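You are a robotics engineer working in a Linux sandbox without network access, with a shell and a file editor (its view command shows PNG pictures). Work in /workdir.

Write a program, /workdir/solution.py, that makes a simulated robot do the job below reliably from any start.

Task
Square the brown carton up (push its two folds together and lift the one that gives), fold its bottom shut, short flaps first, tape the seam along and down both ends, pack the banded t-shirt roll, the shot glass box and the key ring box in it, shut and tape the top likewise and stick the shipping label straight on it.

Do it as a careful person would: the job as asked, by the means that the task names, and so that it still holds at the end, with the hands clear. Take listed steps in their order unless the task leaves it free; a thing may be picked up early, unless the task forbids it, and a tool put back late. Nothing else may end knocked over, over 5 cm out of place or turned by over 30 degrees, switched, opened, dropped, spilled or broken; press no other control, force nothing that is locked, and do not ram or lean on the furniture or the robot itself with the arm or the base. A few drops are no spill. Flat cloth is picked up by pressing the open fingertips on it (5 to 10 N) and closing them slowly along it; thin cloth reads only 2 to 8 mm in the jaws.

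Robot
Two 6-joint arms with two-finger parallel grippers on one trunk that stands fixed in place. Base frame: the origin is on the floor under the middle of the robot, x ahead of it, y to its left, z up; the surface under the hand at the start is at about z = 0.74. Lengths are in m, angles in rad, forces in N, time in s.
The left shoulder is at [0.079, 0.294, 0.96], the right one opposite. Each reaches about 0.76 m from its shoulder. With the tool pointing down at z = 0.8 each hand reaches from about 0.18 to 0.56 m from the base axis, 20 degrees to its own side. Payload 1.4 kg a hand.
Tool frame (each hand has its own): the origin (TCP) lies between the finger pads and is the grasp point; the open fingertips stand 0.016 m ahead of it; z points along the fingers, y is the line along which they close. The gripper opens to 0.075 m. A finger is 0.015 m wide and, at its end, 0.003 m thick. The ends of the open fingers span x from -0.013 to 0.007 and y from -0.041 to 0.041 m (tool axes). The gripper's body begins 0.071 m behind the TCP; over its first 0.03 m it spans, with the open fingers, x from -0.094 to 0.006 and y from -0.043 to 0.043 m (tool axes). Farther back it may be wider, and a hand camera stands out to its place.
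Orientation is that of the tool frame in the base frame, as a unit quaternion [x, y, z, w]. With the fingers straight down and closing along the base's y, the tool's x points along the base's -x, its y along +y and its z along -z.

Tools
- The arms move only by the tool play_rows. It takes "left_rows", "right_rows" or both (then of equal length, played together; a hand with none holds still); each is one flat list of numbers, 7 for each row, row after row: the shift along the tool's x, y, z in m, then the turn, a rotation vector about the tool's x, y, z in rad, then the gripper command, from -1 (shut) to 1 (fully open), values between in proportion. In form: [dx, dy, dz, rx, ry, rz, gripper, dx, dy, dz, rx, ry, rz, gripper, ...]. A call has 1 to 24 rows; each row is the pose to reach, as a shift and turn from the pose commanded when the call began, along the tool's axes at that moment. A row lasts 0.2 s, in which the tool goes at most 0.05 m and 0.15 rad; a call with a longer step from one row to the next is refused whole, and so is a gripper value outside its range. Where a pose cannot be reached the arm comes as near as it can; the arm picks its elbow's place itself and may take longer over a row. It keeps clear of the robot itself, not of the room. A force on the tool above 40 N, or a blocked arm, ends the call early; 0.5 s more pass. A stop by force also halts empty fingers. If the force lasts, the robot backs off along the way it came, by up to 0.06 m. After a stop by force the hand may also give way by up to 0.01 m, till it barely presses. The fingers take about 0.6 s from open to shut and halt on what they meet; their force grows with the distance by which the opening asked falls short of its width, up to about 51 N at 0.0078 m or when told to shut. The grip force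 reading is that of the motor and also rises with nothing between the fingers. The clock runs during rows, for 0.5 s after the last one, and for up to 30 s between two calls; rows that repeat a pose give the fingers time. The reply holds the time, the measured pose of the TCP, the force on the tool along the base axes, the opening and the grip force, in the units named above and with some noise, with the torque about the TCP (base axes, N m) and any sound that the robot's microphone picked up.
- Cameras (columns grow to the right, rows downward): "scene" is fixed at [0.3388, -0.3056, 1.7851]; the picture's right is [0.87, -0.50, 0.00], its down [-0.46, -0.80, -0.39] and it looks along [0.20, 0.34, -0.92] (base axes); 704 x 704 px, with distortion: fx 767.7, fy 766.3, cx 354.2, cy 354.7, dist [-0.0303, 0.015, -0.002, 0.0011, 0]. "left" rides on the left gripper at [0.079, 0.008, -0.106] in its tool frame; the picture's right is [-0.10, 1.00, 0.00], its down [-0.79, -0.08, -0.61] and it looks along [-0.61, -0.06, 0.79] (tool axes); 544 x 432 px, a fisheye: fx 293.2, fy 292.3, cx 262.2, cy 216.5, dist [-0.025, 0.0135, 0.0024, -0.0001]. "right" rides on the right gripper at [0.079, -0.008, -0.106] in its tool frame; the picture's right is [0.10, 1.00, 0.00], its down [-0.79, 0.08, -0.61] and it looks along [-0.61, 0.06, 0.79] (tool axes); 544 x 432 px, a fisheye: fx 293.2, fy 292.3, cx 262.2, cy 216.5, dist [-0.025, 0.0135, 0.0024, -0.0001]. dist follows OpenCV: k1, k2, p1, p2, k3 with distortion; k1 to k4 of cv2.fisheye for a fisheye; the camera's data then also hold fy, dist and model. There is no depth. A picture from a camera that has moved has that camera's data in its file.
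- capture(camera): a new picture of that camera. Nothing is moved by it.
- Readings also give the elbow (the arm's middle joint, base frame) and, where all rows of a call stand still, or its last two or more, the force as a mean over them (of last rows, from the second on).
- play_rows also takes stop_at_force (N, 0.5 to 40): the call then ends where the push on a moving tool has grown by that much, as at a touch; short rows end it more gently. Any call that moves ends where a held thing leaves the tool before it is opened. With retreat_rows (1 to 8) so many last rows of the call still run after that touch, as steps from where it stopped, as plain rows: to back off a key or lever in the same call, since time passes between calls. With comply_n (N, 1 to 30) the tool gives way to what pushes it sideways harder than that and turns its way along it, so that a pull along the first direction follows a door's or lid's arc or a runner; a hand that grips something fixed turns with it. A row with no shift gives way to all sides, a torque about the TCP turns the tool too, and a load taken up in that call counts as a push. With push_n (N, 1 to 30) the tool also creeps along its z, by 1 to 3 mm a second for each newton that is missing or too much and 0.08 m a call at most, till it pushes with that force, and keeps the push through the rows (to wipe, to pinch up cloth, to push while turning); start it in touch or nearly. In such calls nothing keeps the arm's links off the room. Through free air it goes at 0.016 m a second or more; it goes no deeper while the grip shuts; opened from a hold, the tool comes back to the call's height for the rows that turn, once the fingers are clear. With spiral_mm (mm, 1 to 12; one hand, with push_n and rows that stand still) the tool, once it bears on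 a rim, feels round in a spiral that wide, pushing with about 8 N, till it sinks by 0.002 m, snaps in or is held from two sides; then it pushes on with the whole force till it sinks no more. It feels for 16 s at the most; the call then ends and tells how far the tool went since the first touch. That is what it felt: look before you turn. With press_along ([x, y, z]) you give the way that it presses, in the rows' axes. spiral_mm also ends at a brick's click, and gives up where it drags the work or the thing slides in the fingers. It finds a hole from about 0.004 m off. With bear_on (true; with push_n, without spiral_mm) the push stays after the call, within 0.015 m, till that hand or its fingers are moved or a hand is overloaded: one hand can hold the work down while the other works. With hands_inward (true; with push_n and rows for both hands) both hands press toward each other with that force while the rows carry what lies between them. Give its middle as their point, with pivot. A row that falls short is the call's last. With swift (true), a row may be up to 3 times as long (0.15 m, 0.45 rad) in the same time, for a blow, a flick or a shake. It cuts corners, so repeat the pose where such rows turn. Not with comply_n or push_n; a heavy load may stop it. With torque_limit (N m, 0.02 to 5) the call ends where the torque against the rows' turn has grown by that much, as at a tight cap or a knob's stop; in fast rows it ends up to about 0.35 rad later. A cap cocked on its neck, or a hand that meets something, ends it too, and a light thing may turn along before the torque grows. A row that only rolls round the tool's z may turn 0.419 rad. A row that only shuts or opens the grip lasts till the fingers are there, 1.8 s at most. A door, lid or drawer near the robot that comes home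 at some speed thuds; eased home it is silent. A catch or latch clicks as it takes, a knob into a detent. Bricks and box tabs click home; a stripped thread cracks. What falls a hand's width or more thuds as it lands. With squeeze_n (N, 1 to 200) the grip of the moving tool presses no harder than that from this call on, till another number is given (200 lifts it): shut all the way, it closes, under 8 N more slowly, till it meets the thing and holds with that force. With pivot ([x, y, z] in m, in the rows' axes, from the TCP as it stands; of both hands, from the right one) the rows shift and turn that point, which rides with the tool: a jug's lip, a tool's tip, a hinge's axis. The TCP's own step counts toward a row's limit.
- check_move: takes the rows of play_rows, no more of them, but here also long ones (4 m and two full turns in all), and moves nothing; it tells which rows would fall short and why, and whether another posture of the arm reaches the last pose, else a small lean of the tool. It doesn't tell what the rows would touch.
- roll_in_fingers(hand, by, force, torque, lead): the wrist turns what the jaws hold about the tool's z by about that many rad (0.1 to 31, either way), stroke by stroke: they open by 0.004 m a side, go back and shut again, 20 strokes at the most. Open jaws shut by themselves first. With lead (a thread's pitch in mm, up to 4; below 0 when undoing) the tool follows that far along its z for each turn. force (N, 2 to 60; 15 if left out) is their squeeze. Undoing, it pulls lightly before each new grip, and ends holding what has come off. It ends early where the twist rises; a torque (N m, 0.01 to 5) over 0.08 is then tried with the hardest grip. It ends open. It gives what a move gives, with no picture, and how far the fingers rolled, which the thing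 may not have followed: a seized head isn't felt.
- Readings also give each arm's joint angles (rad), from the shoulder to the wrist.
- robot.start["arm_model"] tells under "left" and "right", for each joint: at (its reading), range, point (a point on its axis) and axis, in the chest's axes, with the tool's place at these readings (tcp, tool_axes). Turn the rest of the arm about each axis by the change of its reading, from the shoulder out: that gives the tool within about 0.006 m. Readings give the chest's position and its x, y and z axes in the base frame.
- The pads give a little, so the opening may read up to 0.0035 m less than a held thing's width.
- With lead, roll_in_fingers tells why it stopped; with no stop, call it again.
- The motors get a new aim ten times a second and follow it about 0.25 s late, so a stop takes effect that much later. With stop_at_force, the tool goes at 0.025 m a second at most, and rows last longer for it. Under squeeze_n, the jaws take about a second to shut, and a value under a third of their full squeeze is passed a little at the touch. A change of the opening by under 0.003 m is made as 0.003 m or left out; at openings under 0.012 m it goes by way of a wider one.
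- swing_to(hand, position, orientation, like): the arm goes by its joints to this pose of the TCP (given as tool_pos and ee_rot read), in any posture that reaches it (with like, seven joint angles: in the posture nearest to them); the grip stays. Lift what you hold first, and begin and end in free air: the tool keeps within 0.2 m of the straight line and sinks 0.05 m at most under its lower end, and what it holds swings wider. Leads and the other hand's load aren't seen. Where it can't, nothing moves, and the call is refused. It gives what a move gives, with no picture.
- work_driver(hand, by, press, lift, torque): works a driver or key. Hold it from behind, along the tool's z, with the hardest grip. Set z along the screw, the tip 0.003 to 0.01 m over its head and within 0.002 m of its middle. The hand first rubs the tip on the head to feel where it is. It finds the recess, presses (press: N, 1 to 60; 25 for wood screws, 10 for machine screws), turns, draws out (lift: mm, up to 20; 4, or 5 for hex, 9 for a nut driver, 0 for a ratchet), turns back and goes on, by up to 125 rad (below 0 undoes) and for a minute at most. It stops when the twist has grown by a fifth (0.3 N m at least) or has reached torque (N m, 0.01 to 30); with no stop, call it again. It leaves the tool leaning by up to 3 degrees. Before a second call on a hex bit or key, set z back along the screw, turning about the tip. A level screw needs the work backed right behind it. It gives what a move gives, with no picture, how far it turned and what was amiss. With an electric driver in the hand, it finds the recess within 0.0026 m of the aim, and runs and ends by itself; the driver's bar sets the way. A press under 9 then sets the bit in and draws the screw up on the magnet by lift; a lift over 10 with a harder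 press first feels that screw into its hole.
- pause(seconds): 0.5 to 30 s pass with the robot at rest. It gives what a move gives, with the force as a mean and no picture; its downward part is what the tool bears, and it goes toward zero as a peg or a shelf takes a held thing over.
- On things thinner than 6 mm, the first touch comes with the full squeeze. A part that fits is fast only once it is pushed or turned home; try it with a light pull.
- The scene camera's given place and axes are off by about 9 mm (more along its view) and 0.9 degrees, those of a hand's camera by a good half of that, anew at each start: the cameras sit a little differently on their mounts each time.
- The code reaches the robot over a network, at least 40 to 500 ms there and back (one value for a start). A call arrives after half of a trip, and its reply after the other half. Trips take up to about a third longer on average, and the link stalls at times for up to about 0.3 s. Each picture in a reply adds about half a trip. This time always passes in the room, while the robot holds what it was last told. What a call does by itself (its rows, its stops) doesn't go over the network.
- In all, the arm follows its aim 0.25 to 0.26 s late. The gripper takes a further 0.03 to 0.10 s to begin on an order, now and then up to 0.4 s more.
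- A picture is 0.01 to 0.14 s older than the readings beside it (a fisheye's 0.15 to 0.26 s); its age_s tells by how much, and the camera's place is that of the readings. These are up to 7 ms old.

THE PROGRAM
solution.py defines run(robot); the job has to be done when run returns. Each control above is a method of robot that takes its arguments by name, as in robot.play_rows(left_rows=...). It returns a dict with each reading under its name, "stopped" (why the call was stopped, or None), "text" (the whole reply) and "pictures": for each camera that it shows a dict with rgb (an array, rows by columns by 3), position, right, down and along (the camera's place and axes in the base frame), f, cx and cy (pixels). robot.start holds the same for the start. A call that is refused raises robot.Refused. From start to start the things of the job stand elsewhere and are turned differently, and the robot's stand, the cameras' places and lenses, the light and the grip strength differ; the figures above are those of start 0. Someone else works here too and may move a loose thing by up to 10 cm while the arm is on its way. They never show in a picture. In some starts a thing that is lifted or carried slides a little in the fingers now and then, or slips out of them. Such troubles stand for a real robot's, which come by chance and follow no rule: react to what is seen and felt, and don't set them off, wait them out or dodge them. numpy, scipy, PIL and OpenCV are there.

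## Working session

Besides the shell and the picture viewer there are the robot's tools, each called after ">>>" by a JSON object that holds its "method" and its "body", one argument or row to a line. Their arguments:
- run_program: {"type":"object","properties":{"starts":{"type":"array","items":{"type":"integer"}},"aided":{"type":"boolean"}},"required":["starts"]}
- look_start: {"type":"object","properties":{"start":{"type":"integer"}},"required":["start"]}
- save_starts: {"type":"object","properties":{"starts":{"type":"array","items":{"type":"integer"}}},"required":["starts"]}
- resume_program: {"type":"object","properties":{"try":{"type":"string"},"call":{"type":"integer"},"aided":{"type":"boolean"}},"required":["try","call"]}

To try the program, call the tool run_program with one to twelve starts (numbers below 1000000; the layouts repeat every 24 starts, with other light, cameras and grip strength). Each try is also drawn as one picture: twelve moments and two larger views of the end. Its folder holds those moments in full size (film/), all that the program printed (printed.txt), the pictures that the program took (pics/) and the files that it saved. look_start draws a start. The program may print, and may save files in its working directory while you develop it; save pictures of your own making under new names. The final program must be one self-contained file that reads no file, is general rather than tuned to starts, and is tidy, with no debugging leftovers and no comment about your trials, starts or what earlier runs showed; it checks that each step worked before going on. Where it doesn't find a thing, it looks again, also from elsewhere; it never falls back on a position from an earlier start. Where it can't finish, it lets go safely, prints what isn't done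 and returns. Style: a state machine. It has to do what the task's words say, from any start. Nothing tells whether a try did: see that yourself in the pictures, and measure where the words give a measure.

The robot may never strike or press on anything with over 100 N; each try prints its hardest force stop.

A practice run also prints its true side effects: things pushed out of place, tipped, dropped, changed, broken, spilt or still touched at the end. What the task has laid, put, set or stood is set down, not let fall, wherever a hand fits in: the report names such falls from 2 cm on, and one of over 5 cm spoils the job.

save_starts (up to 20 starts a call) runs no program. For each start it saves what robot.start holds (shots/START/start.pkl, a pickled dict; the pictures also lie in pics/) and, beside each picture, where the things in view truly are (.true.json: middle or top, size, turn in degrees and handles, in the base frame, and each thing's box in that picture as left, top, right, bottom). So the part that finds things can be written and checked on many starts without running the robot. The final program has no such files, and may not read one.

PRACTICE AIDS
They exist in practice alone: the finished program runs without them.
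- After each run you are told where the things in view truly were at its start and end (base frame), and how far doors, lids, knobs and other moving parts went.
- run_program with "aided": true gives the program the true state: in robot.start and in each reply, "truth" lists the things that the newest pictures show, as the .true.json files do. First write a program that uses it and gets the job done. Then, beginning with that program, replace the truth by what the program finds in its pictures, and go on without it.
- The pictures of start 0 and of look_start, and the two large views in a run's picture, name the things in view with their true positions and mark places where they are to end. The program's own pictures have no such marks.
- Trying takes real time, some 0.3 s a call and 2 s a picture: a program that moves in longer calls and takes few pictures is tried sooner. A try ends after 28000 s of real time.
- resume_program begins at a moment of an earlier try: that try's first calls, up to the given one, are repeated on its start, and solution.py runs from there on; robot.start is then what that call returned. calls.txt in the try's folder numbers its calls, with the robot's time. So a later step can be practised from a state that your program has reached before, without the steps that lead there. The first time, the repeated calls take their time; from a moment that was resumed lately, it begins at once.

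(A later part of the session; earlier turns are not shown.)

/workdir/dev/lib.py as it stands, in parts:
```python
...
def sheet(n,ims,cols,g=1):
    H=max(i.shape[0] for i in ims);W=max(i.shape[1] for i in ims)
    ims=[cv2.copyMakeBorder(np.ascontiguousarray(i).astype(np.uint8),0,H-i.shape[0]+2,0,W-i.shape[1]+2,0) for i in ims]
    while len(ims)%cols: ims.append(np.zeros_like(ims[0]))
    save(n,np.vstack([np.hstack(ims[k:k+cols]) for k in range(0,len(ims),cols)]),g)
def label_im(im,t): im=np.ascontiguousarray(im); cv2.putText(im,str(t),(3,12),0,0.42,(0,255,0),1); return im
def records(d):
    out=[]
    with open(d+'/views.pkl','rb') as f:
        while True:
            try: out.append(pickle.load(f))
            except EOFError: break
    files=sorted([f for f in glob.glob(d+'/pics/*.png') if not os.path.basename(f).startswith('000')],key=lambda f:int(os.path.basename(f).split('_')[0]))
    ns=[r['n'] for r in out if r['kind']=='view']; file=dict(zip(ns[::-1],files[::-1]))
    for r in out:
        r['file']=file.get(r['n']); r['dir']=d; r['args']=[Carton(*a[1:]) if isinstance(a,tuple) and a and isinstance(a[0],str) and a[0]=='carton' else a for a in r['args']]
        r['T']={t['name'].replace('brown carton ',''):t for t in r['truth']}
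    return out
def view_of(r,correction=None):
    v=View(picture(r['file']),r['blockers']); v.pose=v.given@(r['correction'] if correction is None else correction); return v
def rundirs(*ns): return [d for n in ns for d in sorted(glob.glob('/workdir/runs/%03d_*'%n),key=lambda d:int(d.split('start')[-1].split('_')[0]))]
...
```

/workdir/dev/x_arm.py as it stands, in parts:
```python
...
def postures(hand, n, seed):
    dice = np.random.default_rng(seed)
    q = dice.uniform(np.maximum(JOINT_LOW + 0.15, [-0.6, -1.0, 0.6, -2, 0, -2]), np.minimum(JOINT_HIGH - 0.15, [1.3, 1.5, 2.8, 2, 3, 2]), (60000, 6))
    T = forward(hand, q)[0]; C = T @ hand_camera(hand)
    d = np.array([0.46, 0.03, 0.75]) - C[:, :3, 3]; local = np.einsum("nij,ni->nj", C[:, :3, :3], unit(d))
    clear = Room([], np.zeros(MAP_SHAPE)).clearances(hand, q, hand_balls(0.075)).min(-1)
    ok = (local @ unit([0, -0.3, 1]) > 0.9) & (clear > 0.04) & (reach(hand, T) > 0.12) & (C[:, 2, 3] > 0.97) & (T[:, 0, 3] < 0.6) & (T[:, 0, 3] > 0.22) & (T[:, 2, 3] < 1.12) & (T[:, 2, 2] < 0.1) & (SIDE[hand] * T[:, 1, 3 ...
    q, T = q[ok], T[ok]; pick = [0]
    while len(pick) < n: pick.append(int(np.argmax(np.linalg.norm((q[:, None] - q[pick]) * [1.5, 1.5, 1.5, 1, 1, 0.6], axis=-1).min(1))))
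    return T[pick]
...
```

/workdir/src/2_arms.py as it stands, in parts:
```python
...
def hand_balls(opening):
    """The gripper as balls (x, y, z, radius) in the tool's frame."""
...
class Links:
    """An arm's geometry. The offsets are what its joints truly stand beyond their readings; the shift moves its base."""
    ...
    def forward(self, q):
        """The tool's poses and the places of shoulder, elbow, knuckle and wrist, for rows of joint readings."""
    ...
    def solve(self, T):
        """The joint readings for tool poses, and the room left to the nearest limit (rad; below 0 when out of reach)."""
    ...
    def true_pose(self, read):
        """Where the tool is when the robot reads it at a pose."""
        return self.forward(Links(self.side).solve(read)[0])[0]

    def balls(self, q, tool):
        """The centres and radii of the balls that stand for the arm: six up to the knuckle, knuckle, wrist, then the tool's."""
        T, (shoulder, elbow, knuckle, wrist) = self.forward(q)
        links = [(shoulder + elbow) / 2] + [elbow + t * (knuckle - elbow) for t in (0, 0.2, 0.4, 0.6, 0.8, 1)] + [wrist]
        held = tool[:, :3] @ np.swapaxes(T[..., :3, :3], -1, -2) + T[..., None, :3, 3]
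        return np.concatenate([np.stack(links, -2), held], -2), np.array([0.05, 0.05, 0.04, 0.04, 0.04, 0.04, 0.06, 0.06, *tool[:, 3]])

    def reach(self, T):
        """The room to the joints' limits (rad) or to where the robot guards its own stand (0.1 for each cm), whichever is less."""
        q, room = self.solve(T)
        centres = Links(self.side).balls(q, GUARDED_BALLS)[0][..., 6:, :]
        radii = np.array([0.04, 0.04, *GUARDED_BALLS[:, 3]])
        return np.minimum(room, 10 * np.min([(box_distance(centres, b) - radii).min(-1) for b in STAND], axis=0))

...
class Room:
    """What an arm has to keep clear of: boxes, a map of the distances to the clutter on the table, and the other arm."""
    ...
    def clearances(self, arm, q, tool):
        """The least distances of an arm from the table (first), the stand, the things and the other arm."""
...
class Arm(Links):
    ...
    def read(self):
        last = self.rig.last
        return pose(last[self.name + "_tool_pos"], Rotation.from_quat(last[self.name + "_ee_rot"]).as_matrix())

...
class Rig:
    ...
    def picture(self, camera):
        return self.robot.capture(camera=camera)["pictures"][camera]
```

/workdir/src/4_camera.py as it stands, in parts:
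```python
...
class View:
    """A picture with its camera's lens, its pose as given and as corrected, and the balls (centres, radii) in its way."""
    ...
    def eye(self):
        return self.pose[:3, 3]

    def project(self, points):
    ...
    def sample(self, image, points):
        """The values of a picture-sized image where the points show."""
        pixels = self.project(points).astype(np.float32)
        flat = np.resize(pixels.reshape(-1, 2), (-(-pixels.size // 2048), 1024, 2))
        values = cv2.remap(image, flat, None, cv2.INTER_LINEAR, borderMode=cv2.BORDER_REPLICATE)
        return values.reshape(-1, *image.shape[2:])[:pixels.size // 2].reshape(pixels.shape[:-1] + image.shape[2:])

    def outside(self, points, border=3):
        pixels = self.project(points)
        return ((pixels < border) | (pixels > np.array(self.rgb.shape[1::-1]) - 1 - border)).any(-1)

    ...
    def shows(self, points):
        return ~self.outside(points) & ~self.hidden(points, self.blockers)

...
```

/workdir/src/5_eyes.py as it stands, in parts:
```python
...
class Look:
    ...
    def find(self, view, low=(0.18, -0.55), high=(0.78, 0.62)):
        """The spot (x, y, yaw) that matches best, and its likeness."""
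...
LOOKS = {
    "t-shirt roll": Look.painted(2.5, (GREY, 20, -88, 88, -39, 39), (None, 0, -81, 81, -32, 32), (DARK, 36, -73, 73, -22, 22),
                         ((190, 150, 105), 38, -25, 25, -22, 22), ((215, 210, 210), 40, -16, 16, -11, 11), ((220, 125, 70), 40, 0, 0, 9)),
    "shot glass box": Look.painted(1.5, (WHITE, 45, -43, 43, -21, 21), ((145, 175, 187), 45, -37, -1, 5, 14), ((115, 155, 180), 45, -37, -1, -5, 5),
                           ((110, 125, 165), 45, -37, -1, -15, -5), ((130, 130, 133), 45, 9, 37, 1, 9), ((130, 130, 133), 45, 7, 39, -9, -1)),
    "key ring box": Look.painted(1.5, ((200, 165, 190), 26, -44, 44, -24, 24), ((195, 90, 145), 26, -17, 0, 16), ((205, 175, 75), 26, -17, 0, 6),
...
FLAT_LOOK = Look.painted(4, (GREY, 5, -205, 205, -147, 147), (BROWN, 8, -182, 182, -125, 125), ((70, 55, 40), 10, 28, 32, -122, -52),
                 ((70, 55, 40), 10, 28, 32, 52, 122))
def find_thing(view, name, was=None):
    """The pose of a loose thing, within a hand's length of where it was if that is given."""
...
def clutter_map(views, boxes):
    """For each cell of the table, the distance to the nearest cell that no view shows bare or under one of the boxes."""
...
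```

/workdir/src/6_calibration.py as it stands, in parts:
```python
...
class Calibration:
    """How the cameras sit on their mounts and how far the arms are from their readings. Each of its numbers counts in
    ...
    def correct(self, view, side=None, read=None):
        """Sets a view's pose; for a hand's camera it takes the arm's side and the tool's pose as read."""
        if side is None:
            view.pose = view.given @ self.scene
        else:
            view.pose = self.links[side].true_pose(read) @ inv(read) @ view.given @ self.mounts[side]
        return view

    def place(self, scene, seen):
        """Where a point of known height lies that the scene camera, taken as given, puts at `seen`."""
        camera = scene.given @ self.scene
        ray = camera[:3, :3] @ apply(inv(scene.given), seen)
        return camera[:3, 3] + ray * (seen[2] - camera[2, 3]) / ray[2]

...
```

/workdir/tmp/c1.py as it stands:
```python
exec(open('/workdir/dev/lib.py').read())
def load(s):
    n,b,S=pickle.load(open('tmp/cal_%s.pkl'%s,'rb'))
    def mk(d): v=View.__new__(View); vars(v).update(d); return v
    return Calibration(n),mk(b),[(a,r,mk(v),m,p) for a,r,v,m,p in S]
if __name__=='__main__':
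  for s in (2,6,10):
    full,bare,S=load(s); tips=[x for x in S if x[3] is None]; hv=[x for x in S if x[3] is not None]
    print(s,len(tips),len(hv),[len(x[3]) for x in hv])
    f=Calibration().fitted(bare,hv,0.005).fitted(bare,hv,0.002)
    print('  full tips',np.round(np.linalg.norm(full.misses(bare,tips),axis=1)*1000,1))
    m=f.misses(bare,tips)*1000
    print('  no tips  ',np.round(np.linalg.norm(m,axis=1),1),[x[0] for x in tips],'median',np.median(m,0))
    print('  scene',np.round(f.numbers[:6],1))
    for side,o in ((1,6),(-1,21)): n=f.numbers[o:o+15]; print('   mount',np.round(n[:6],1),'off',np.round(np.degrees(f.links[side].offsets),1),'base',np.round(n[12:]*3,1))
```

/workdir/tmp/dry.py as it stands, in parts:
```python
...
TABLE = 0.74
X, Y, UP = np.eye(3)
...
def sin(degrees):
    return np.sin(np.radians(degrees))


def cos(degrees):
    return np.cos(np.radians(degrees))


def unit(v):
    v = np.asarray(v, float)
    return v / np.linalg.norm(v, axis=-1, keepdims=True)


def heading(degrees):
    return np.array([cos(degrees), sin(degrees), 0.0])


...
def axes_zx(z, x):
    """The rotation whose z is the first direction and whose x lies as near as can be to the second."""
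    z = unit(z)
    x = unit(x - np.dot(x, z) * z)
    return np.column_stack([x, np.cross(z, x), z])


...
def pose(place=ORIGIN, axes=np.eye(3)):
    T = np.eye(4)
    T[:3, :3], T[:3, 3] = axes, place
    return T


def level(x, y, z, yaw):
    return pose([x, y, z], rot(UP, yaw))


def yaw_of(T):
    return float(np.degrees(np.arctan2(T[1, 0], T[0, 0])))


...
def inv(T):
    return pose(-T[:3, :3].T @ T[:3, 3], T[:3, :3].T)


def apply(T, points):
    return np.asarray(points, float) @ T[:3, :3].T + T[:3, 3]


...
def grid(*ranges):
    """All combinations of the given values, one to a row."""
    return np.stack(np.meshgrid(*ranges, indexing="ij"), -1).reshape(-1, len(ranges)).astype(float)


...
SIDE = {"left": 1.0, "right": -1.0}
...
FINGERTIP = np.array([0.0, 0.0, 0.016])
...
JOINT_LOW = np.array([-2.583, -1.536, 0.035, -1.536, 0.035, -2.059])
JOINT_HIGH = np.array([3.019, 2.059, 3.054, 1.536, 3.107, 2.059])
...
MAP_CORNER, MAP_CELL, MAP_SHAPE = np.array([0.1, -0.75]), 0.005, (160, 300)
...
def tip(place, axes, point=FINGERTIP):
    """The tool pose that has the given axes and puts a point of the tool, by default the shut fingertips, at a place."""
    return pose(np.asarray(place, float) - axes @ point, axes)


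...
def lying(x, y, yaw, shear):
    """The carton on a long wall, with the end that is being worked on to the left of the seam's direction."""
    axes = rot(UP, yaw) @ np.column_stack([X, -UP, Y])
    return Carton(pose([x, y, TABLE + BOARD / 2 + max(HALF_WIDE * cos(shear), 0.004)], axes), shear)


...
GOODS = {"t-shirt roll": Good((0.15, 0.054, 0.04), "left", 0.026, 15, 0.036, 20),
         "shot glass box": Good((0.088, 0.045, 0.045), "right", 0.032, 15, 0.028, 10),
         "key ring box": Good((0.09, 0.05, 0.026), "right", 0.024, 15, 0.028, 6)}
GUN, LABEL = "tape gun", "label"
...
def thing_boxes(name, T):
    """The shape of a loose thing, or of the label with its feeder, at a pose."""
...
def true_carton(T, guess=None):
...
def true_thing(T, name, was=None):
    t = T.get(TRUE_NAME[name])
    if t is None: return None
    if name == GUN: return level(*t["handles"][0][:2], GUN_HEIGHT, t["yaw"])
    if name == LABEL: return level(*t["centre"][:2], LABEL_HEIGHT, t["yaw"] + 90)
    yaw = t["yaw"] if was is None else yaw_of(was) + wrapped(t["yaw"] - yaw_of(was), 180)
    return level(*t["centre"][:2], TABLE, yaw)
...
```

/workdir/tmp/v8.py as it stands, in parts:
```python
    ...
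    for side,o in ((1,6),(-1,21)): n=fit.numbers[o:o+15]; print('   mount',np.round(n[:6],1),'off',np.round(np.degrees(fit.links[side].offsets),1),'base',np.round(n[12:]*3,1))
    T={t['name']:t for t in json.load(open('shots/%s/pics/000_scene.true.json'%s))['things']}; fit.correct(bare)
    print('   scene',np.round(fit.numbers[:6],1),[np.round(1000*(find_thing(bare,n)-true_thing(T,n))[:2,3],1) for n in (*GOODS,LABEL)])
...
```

```bash
cd /workdir; cat > tmp/c2.py <<'E'
exec(open('/workdir/tmp/c1.py').read().split("if __name__")[0])
D=[]
for s in (2,6,10):
    full,bare,S=load(s); d=rundirs(69)[[2,6,10].index(s)]; R=[r for r in records(d) if r['kind']=='view']; b=view_of(R[0])
    T={t['name']:t for t in json.load(open('shots/%s/pics/000_scene.true.json'%s))['things']}
    seen=[];true=[]
    for n in (*GOODS,LABEL):
        z=np.median(LOOKS[n].points[:,2]); seen.append([*find_thing(b,n)[:2,3],z]); true.append(true_thing(T,n)[:2,3])
    hv=[x for x in S if x[3] is not None]
    D.append(dict(full=full,bare=bare,hv=hv,seen=np.array(seen),true=np.array(true),q=[Links(x[0]).solve(x[1])[0] for x in hv]))
def tool(side,off,shift,q,c):
    L=Links(side); T,(sh,el,kn,wr)=L.forward(q); az=-side*q[...,0]; out=np.stack([np.cos(az),np.sin(az),0*az],-1)
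    hand=T[...,:3,3]+T[...,:3,:3]@np.array([-0.03,0,-0.11])
    lev=lambda p,j:((p-j)*out).sum(-1)
    t4=lev(hand,kn); t3=lev(hand,el)+0.6*lev(kn,el); t2=lev(hand,sh)+0.6*lev(kn,sh)+0.8*lev(el,sh)
    ax5=np.cross(unit(wr-kn),np.cross(UP,out)); t5=(np.cross(hand-wr,-UP)*ax5).sum(-1); t6=(np.cross(hand-wr,-UP)*T[...,:3,2]).sum(-1)
    sag=np.stack([0*t2,c[0]*t2,c[1]*t3,c[2]*t4*3,c[3]*t5*5*side,c[4]*t6*20*side],-1)*np.radians(1)
    sag=sag+np.radians(1)*np.stack([0*t2,c[5]*np.tanh(t2/.05),c[6]*np.tanh(t3/.05),c[7]*np.tanh(t4/.03),c[8]*np.tanh(t5/.02)*side,c[9]*np.tanh(t6/.005)*side],-1)
    T,(sh,el,kn,wr)=Links(side,off,shift).forward(q+sag)
    T[...,:3,3]+=1e-3*(c[10]*unit(el-sh)+c[11]*unit(kn-el)+c[12]*unit(wr-kn)+c[13]*out+c[14]*side*Y+c[15]*X+c[16]*UP)
    return T
def res(p,mask,parts=False):
    c=np.zeros(17); c[mask]=p[108:]; out=[];pri=[];th=[]
    for k,d in enumerate(D):
        cal=Calibration(p[36*k:36*k+36]); pri.append(p[36*k:36*k+36])
        th.append((np.array([cal.place(d['bare'],m)[:2] for m in d['seen']])-d['true']).ravel()/0.0004)
        q=np.array(d['q']); Ts={s:tool(s,cal.links[s].offsets,cal.links[s].base-Links(s).base,q,c) for s in (1.,-1.)}
        cam=d['bare'].given@cal.scene
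        for i,(side,read,v,marks,px) in enumerate(d['hv']):
            m=np.array(marks); ray=apply(inv(d['bare'].given),m)@cam[:3,:3].T; P=cam[:3,3]+ray*((m[:,2]-cam[2,3])/ray[:,2])[:,None]
            v.pose=Ts[side][i]@inv(read)@v.given@cal.mounts[side]
            out.append((v.project(P)-px)/v.focal*np.linalg.norm(P-v.eye,axis=1,keepdims=True))
    off=np.vstack(out)/0.002; sq=(off**2).sum(1,keepdims=True)+1e-9
    if parts: return np.linalg.norm(off,axis=1)*2,np.concatenate(pri),np.concatenate(th),c
    return np.concatenate([(off*np.sqrt(6*np.log1p(sq/6)/sq)).ravel(),*pri,*th,0.1*p[108:]])
p0=np.concatenate([d['full'].numbers for d in D])
for mask in eval(sys.argv[1]):
    r=least_squares(res,np.concatenate([p0,np.zeros(len(mask))]),args=(mask,),max_nfev=12); m,pri,th,c=res(r.x,mask,True)
    print(mask,'cost %.0f'%r.cost,'miss',np.percentile(m,[25,50,75,90]),'prior %.0f things %.0f'%((pri**2).sum(),(th**2).sum()),'c',np.round(c[mask],2),flush=True)
    for k in range(3):
        n=pri[36*k:36*k+36]; print('     ',np.round(n[:6],1),'|',np.round(n[6:21],1),'|',np.round(n[21:],1))
E
(timeout 500 python3 tmp/c2.py "[[],[0,1,2,3,4]]" > tmp/o1.txt &) ; timeout 500 python3 tmp/c2.py "[[10,11,12,13,14,15,16],list(range(17))]" > tmp/o2.txt; sleep 3; cat tmp/o1.txt tmp/o2.txt
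```

```text
[] cost 1168 miss [1.528 2.344 3.524 5.482] prior 114 things 23 c []
      [ 1.5 -1.5  1.9  0.4 -0.3  1.3] | [ 0.2 -0.2 -0.4  1.3  0.7  0.5  0.   0.7  0.7  1.2 -1.2 -0.2 -0.2  0.4  0.7] | [ 1.1  0.5  1.2 -0.1  1.2  0.7 -0.3  1.7  0.  -1.1 -0.8  1.2  0.7 -0.7 -0.6]
      [ 1.1 -2.1  0.6 -0.2 -1.6  1.7] | [ 1.1 -2.4  0.   0.7  0.8  0.3 -0.7  2.   0.6 -0.4 -1.7 -0.2  0.3  0.3  0.9] | [-1.6 -0.2 -2.6 -1.9  0.2  0.8 -1.1  2.4  0.4 -1.3 -0.9  1.3  0.4 -0.8 -0.1]
      [ 1.6 -0.8 -0.1 -0.4 -1.5  0.9] | [-1.2 -0.  -2.1  2.5 -0.1  0.3 -1.   2.1  0.3  0.  -1.  -0.7  0.5  0.8  0.7] | [ 0.4  0.2  0.3  0.  -0.  -0.1 -0.1  0.6  0.4  0.8  0.4  0.5  0.2 -0.5 -0.3]
[0, 1, 2, 3, 4] cost 1067 miss [1.346 2.167 3.3   5.032] prior 114 things 13 c [0.7  0.47 1.57 0.58 0.02]
      [ 1.5 -1.9  2.   0.2 -0.3  1.3] | [ 0.2 -0.2 -0.1  1.6  0.7  0.5 -0.  -1.3  0.9  1.2 -1.2 -0.2  0.4  0.1  1.7] | [ 1.3  0.4  1.7  0.2  1.   0.5 -0.4 -0.1  0.1 -1.1 -0.7  1.2  1.1 -0.6  0.6]
      [ 1.  -2.2  0.7 -0.3 -1.6  1.7] | [ 1.1 -2.5  0.3  0.8  0.8  0.3 -1.  -0.2  1.  -0.4 -1.6 -0.2  0.9 -0.   1.9] | [-1.4 -0.2 -2.2 -1.5 -0.   0.5 -1.3  0.4  0.5 -1.3 -0.8  1.3  1.  -0.5  1.1]
      [ 1.5 -1.  -0.  -0.5 -1.4  0.9] | [-1.3 -0.2 -1.8  2.7 -0.   0.4 -1.2  0.3  0.5 -0.  -1.  -0.7  1.1  0.6  1.7] | [ 0.4  0.2  0.7  0.4 -0.1 -0.1 -0.2 -1.3  0.5  0.8  0.5  0.5  0.7 -0.3  0.7]
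[10, 11, 12, 13, 14, 15, 16] cost 1097 miss [1.433 2.186 3.378 5.134] prior 119 things 11 c [-2.3  -2.15 -2.9  -0.47  0.34  4.11 -1.95]
      [ 1.5 -1.9  2.1  0.2 -0.4  1.3] | [ 0.1 -0.  -0.4  1.3  0.8  0.6 -0.   1.1 -0.1  1.2 -1.2 -0.2 -0.6 -0.2  0.5] | [ 1.2  0.7  1.3  0.   1.2  0.7 -0.2  2.1 -0.7 -1.1 -0.7  1.2  0.4 -0.2 -0.8]
      [ 1.3 -2.1  0.8 -0.3 -1.7  1.7] | [ 0.9 -2.2 -0.   0.6  1.   0.4 -0.9  2.2  0.2 -0.4 -1.6 -0.2 -0.  -0.4  0.6] | [-1.6  0.1 -2.6 -1.8  0.2  0.8 -1.1  2.9 -0.3 -1.3 -0.8  1.3  0.3 -0.1 -0.3]
      [ 1.4 -0.9  0.1 -0.5 -1.4  0.9] | [-1.3  0.1 -2.1  2.4 -0.   0.4 -1.1  2.4 -0.3  0.  -1.  -0.7  0.3  0.2  0.5] | [ 0.3  0.4  0.3  0.1 -0.  -0.  -0.2  0.9 -0.2  0.8  0.5  0.5 -0.3 -0.  -0.5]
[0, 1, 2, 3, 4, 5, 6, 7, 8, 9, 10, 11, 12, 13, 14, 15, 16] cost 962 miss [1.283 2.028 2.981 4.623] prior 91 things 11 c [ 0.17  0.42  0.32  0.12 -1.17  0.45 -0.2   0.34  0.17  0.21 -0.61 -0.62 -0.01 -4.18 -0.37  6.45  2.75]
      [ 1.3 -1.8  2.   0.2 -0.2  1.3] | [ 0.1 -0.1 -0.3  1.5  0.7  0.5  0.2 -0.7  0.3  1.1 -1.1 -0.2 -0.5 -0.2  0.5] | [ 1.1  0.6  1.4  0.3  1.2  0.7 -0.1  0.2 -0.5 -1.2 -0.6  1.2  0.3 -0.3 -0.7]
      [ 0.9 -2.   0.8 -0.2 -1.5  1.7] | [ 0.9 -2.4  0.1  0.7  1.   0.4 -0.8  0.5  0.5 -0.5 -1.5 -0.2 -0.  -0.3  0.6] | [-1.6  0.2 -2.4 -1.3  0.1  0.8 -1.   0.8 -0.2 -1.3 -0.7  1.3  0.2 -0.  -0.2]
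      [ 1.1 -0.9  0.1 -0.5 -1.2  0.9] | [-1.4 -0.1 -2.   2.6  0.   0.4 -1.   0.6 -0.  -0.1 -0.9 -0.7  0.3  0.2  0.5] | [ 0.3  0.3  0.4  0.3 -0.  -0.  -0.  -0.9  0.1  0.7  0.6  0.5 -0.2 -0.  -0.5]
```

```bash
cd /workdir; cat > tmp/c3.py <<'E'
exec(open('/workdir/dev/lib.py').read())
Calibration.SCENE=np.array([0.007,0.007,0.012,0.011,0.011,0.011]); Calibration.MOUNT=np.array([.004,.004,.004,.006,.006,.006]); Calibration.JOINTS=np.radians([0.4,0.5,0.4,3.5,0.5,3.5]); Calibration.BASE=0.002
st=pickle.load(open('shots/0/start.pkl','rb')); scene=View(st['pictures']['scene']); hv={}
for h,s in SIDE.items():
    v=View(st['pictures'][h]); T=pose(st[h+'_tool_pos'],Rotation.from_quat(st[h+'_ee_rot']).as_matrix()); hv[s]=(v,inv(T)@v.given)
    print(h,hv[s][1])
lay=[]
for n in range(0,24,2):
    T={}
    for c in ('left','right','scene'): T.update({t['name'].replace('brown carton ',''):t for t in json.load(open(f'shots/{n}/pics/000_{c}.true.json'))['things']})
    P={k:true_thing(T,k) for k in (*GOODS,GUN,LABEL)}
    if P[GUN] is None: P[GUN]=level(0.55,0.3,0,0)
    c=true_carton(T); P['flat']=level(*c.frame[:2,3],0,yaw_of(c.frame)) if c else None
    lay.append(np.array([[*apply(F,[x/1000,y/1000,0])[:2],TABLE+z/1000] for k,F in P.items() if F is not None for x,y,z,_,_ in LANDMARKS[k]]))
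dice=np.random.default_rng(0)
q=np.round(dice.uniform(np.maximum(JOINT_LOW+0.2,[-0.6,-1.0,0.6,-2,0,-2]),np.minimum(JOINT_HIGH-0.2,[1.3,1.5,2.8,2,3,2]),(400000,6)),1)
L=Links(1.0); T=L.forward(q)[0]; C=T@hv[1.0][1]; d=np.array([0.46,0.03,0.75])-C[:,:3,3]; local=np.einsum('nij,ni->nj',C[:,:3,:3],unit(d))
ok=(local@unit([0,-0.3,1])>0.88)&(T[:,0,3]<0.5)&(T[:,0,3]>0.24)&(T[:,2,3]<1.1)&(T[:,2,2]<0.0)&(T[:,1,3]>-0.08)&(T[:,1,3]<0.4); q,T=q[ok],T[ok]
cl=Room([],np.zeros(MAP_SHAPE)).clearances(L,q,hand_balls(0.0)).min(-1); ok=(cl>0.05)&(L.reach(T)>0.2); q=q[ok][:500]; print(len(q))
cals=[Calibration(1e-3*e) for e in np.vstack([np.zeros(36),np.eye(36)])]
def info(qq,side,P):
    L=Links(side); read=L.forward(qq)[0]; v,M=hv[side]; v.given=v.pose=read@M; v.blockers=tuple(a[8:22] for a in L.balls(qq,hand_balls(0.0)))
    rays=v.eye-P; sh=v.shows(P)&~v.outside(P,45)&(rays[:,2]>0.45*np.linalg.norm(rays,axis=1)); P=P[sh]
    if len(P)<2: return np.zeros((36,36))
    px=[c.correct(v,side,read).project(np.array([c.place(scene,p) for p in P])) for c in cals]
    J=(np.array(px[1:])-px[0]).reshape(36,-1).T/1e-3
    o=6 if side>0 else 21; N=J[:,o+3:o+6]*0.6
    return J.T@np.linalg.solve(1.3**2*np.eye(len(J))+N@N.T,J)
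I=np.array([[info(qq,1.0,P)+info(qq,-1.0,P) for P in lay[::3]] for qq in q])
W=np.zeros((36,36)); n=0
while n<120:
    s=dice.choice([1.,-1.]); L=Links(s); a=dice.uniform(-80,20)*s; p=dice.uniform(15,90); z=heading(a)*cos(p)-UP*sin(p)
    P=dice.uniform([0.3,-0.1,0.75],[0.55,0.15,0.9]); T=tip(P,axes_zx(z,dice.normal(size=3)))
    if L.reach(T)<0.05: continue
    e=np.array([apply(c.links[s].true_pose(T),FINGERTIP)-c.place(scene,P) for c in cals]); J=(e[1:]-e[0]).T/1e-3; W+=J.T@J/120; n+=1
val=lambda S:np.mean(np.sqrt(np.trace(np.linalg.solve(S+np.eye(36),np.broadcast_to(W,S.shape)),axis1=-1,axis2=-2)),-1)*1000
for count in (4,6,8):
    pick=[]
    for k in range(count): pick.append(int(np.argmin(val(I[pick].sum(0)+I))))
    for _ in range(2):
        for k in range(count):
            rest=pick[:k]+pick[k+1:]; pick[k]=int(np.argmin(val(I[rest].sum(0)+I)))
    print(count,val(I[pick].sum(0))); 
    for k in pick: T=Links(1.0).forward(q[k])[0]; print('  ',list(q[k].round(1).astype(float).tolist()),T[:3,3],T[:3,2])
print('prior',val(0*I[0]),'26 random',val(I[:26].sum(0)))
E
time timeout 570 python3 tmp/c3.py
```

```text
left [[-0.098 -0.787 -0.609  0.08 ]
 [ 0.995 -0.078 -0.06   0.008]
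 [-0.    -0.612  0.791 -0.106]
 [ 0.     0.     0.     1.   ]]
right [[ 0.096 -0.788 -0.609  0.079]
 [ 0.995  0.076  0.059 -0.008]
 [-0.    -0.611  0.791 -0.107]
 [ 0.     0.     0.     1.   ]]
500
4 2.3856972287269422
   [-0.1, -0.8, 2.3, 0.7, 1.4, -1.3] [0.319 0.34  1.067] [ 0.81 -0.09 -0.58]
   [0.3, 0.6, 1.5, 1.0, 0.9, 1.3] [0.408 0.049 0.928] [-0.153 -0.603 -0.783]
   [1.2, 0.6, 1.6, 1.0, 2.2, -1.2] [ 0.318 -0.003  0.899] [ 0.531  0.257 -0.807]
   [0.5, 0.1, 2.5, -0.5, 1.3, 1.2] [0.378 0.03  0.917] [ 0.602 -0.634 -0.486]
6 2.00642253261934
   [-0.1, -0.8, 2.3, 0.7, 1.4, -1.3] [0.319 0.34  1.067] [ 0.81 -0.09 -0.58]
   [0.3, 0.6, 1.5, 1.0, 0.9, 1.3] [0.408 0.049 0.928] [-0.153 -0.603 -0.783]
   [0.7, 0.4, 1.3, 1.0, 2.0, 1.0] [0.431 0.034 1.003] [ 0.565  0.068 -0.822]
   [0.1, -0.0, 2.7, -0.6, 0.7, 1.1] [0.343 0.118 0.935] [ 0.477 -0.817 -0.325]
   [-0.5, 0.8, 1.4, 1.3, 0.8, 0.5] [0.425 0.35  0.895] [ 0.113 -0.732 -0.672]
   [1.2, 0.6, 1.6, 1.0, 2.2, -1.2] [ 0.318 -0.003  0.899] [ 0.531  0.257 -0.807]
8 1.7635203892665587
   [0.0, 0.5, 1.8, 1.2, 0.8, 1.5] [0.369 0.153 0.922] [-0.252 -0.697 -0.672]
   [0.6, 0.6, 1.5, 0.8, 1.2, 1.4] [ 0.378 -0.04   0.897] [-0.021 -0.425 -0.905]
   [1.1, 0.6, 1.8, 0.7, 2.7, -0.7] [0.364 0.062 0.917] [ 0.814  0.394 -0.427]
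   [0.1, -0.0, 2.7, -0.6, 0.7, 1.1] [0.343 0.118 0.935] [ 0.477 -0.817 -0.325]
   [-0.5, 0.8, 1.4, 1.3, 0.8, 0.5] [0.425 0.35  0.895] [ 0.113 -0.732 -0.672]
   [1.2, 0.6, 1.6, 1.0, 2.2, -1.2] [ 0.318 -0.003  0.899] [ 0.531  0.257 -0.807]
   [0.7, 0.4, 1.3, 1.0, 2.0, 1.0] [0.431 0.034 1.003] [ 0.565  0.068 -0.822]
   [-0.1, -0.8, 2.3, 0.7, 1.4, -1.3] [0.319 0.34  1.067] [ 0.81 -0.09 -0.58]
prior 25.04434283029676 26 random 1.5114955617610284
real	0m56.600s
user	0m55.579s
sys	0m0.561s
```

```bash
cd /workdir; cat > tmp/t.py <<'E'
exec(open('/workdir/dev/lib.py').read())
ims=[]
for d in rundirs(68):
    R=[r for r in records(d) if r['kind']=='view']; v=view_of(R[0],R[-1]['correction'])
    P={n:find_thing(v,n) for n in LOOKS}; sp=FLAT_LOOK.find(v,(0.25,-0.15),(0.6,0.3))[0]
    boxes=[b for n,T in P.items() for b in thing_boxes(n,T)]+lying(*sp,88).boxes()
    m=clutter_map([v],boxes)
    cells=grid(*[corner + MAP_CELL * np.arange(n) for corner, n in zip(MAP_CORNER, MAP_SHAPE)], [TABLE])
    im=v.sample(v.rgb,cells).reshape(*MAP_SHAPE,3).astype(float); im[m==0]=im[m==0]*0.6+[100,0,0]
    ims.append(label_im(cv2.resize(im[::-1,::-1].astype(np.uint8),None,fx=2,fy=2),d[-7:]))
sheet('a',ims,3)
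E
time python3 tmp/t.py
```

```text
real	1m22.368s
user	1m37.681s
sys	0m2.499s
```

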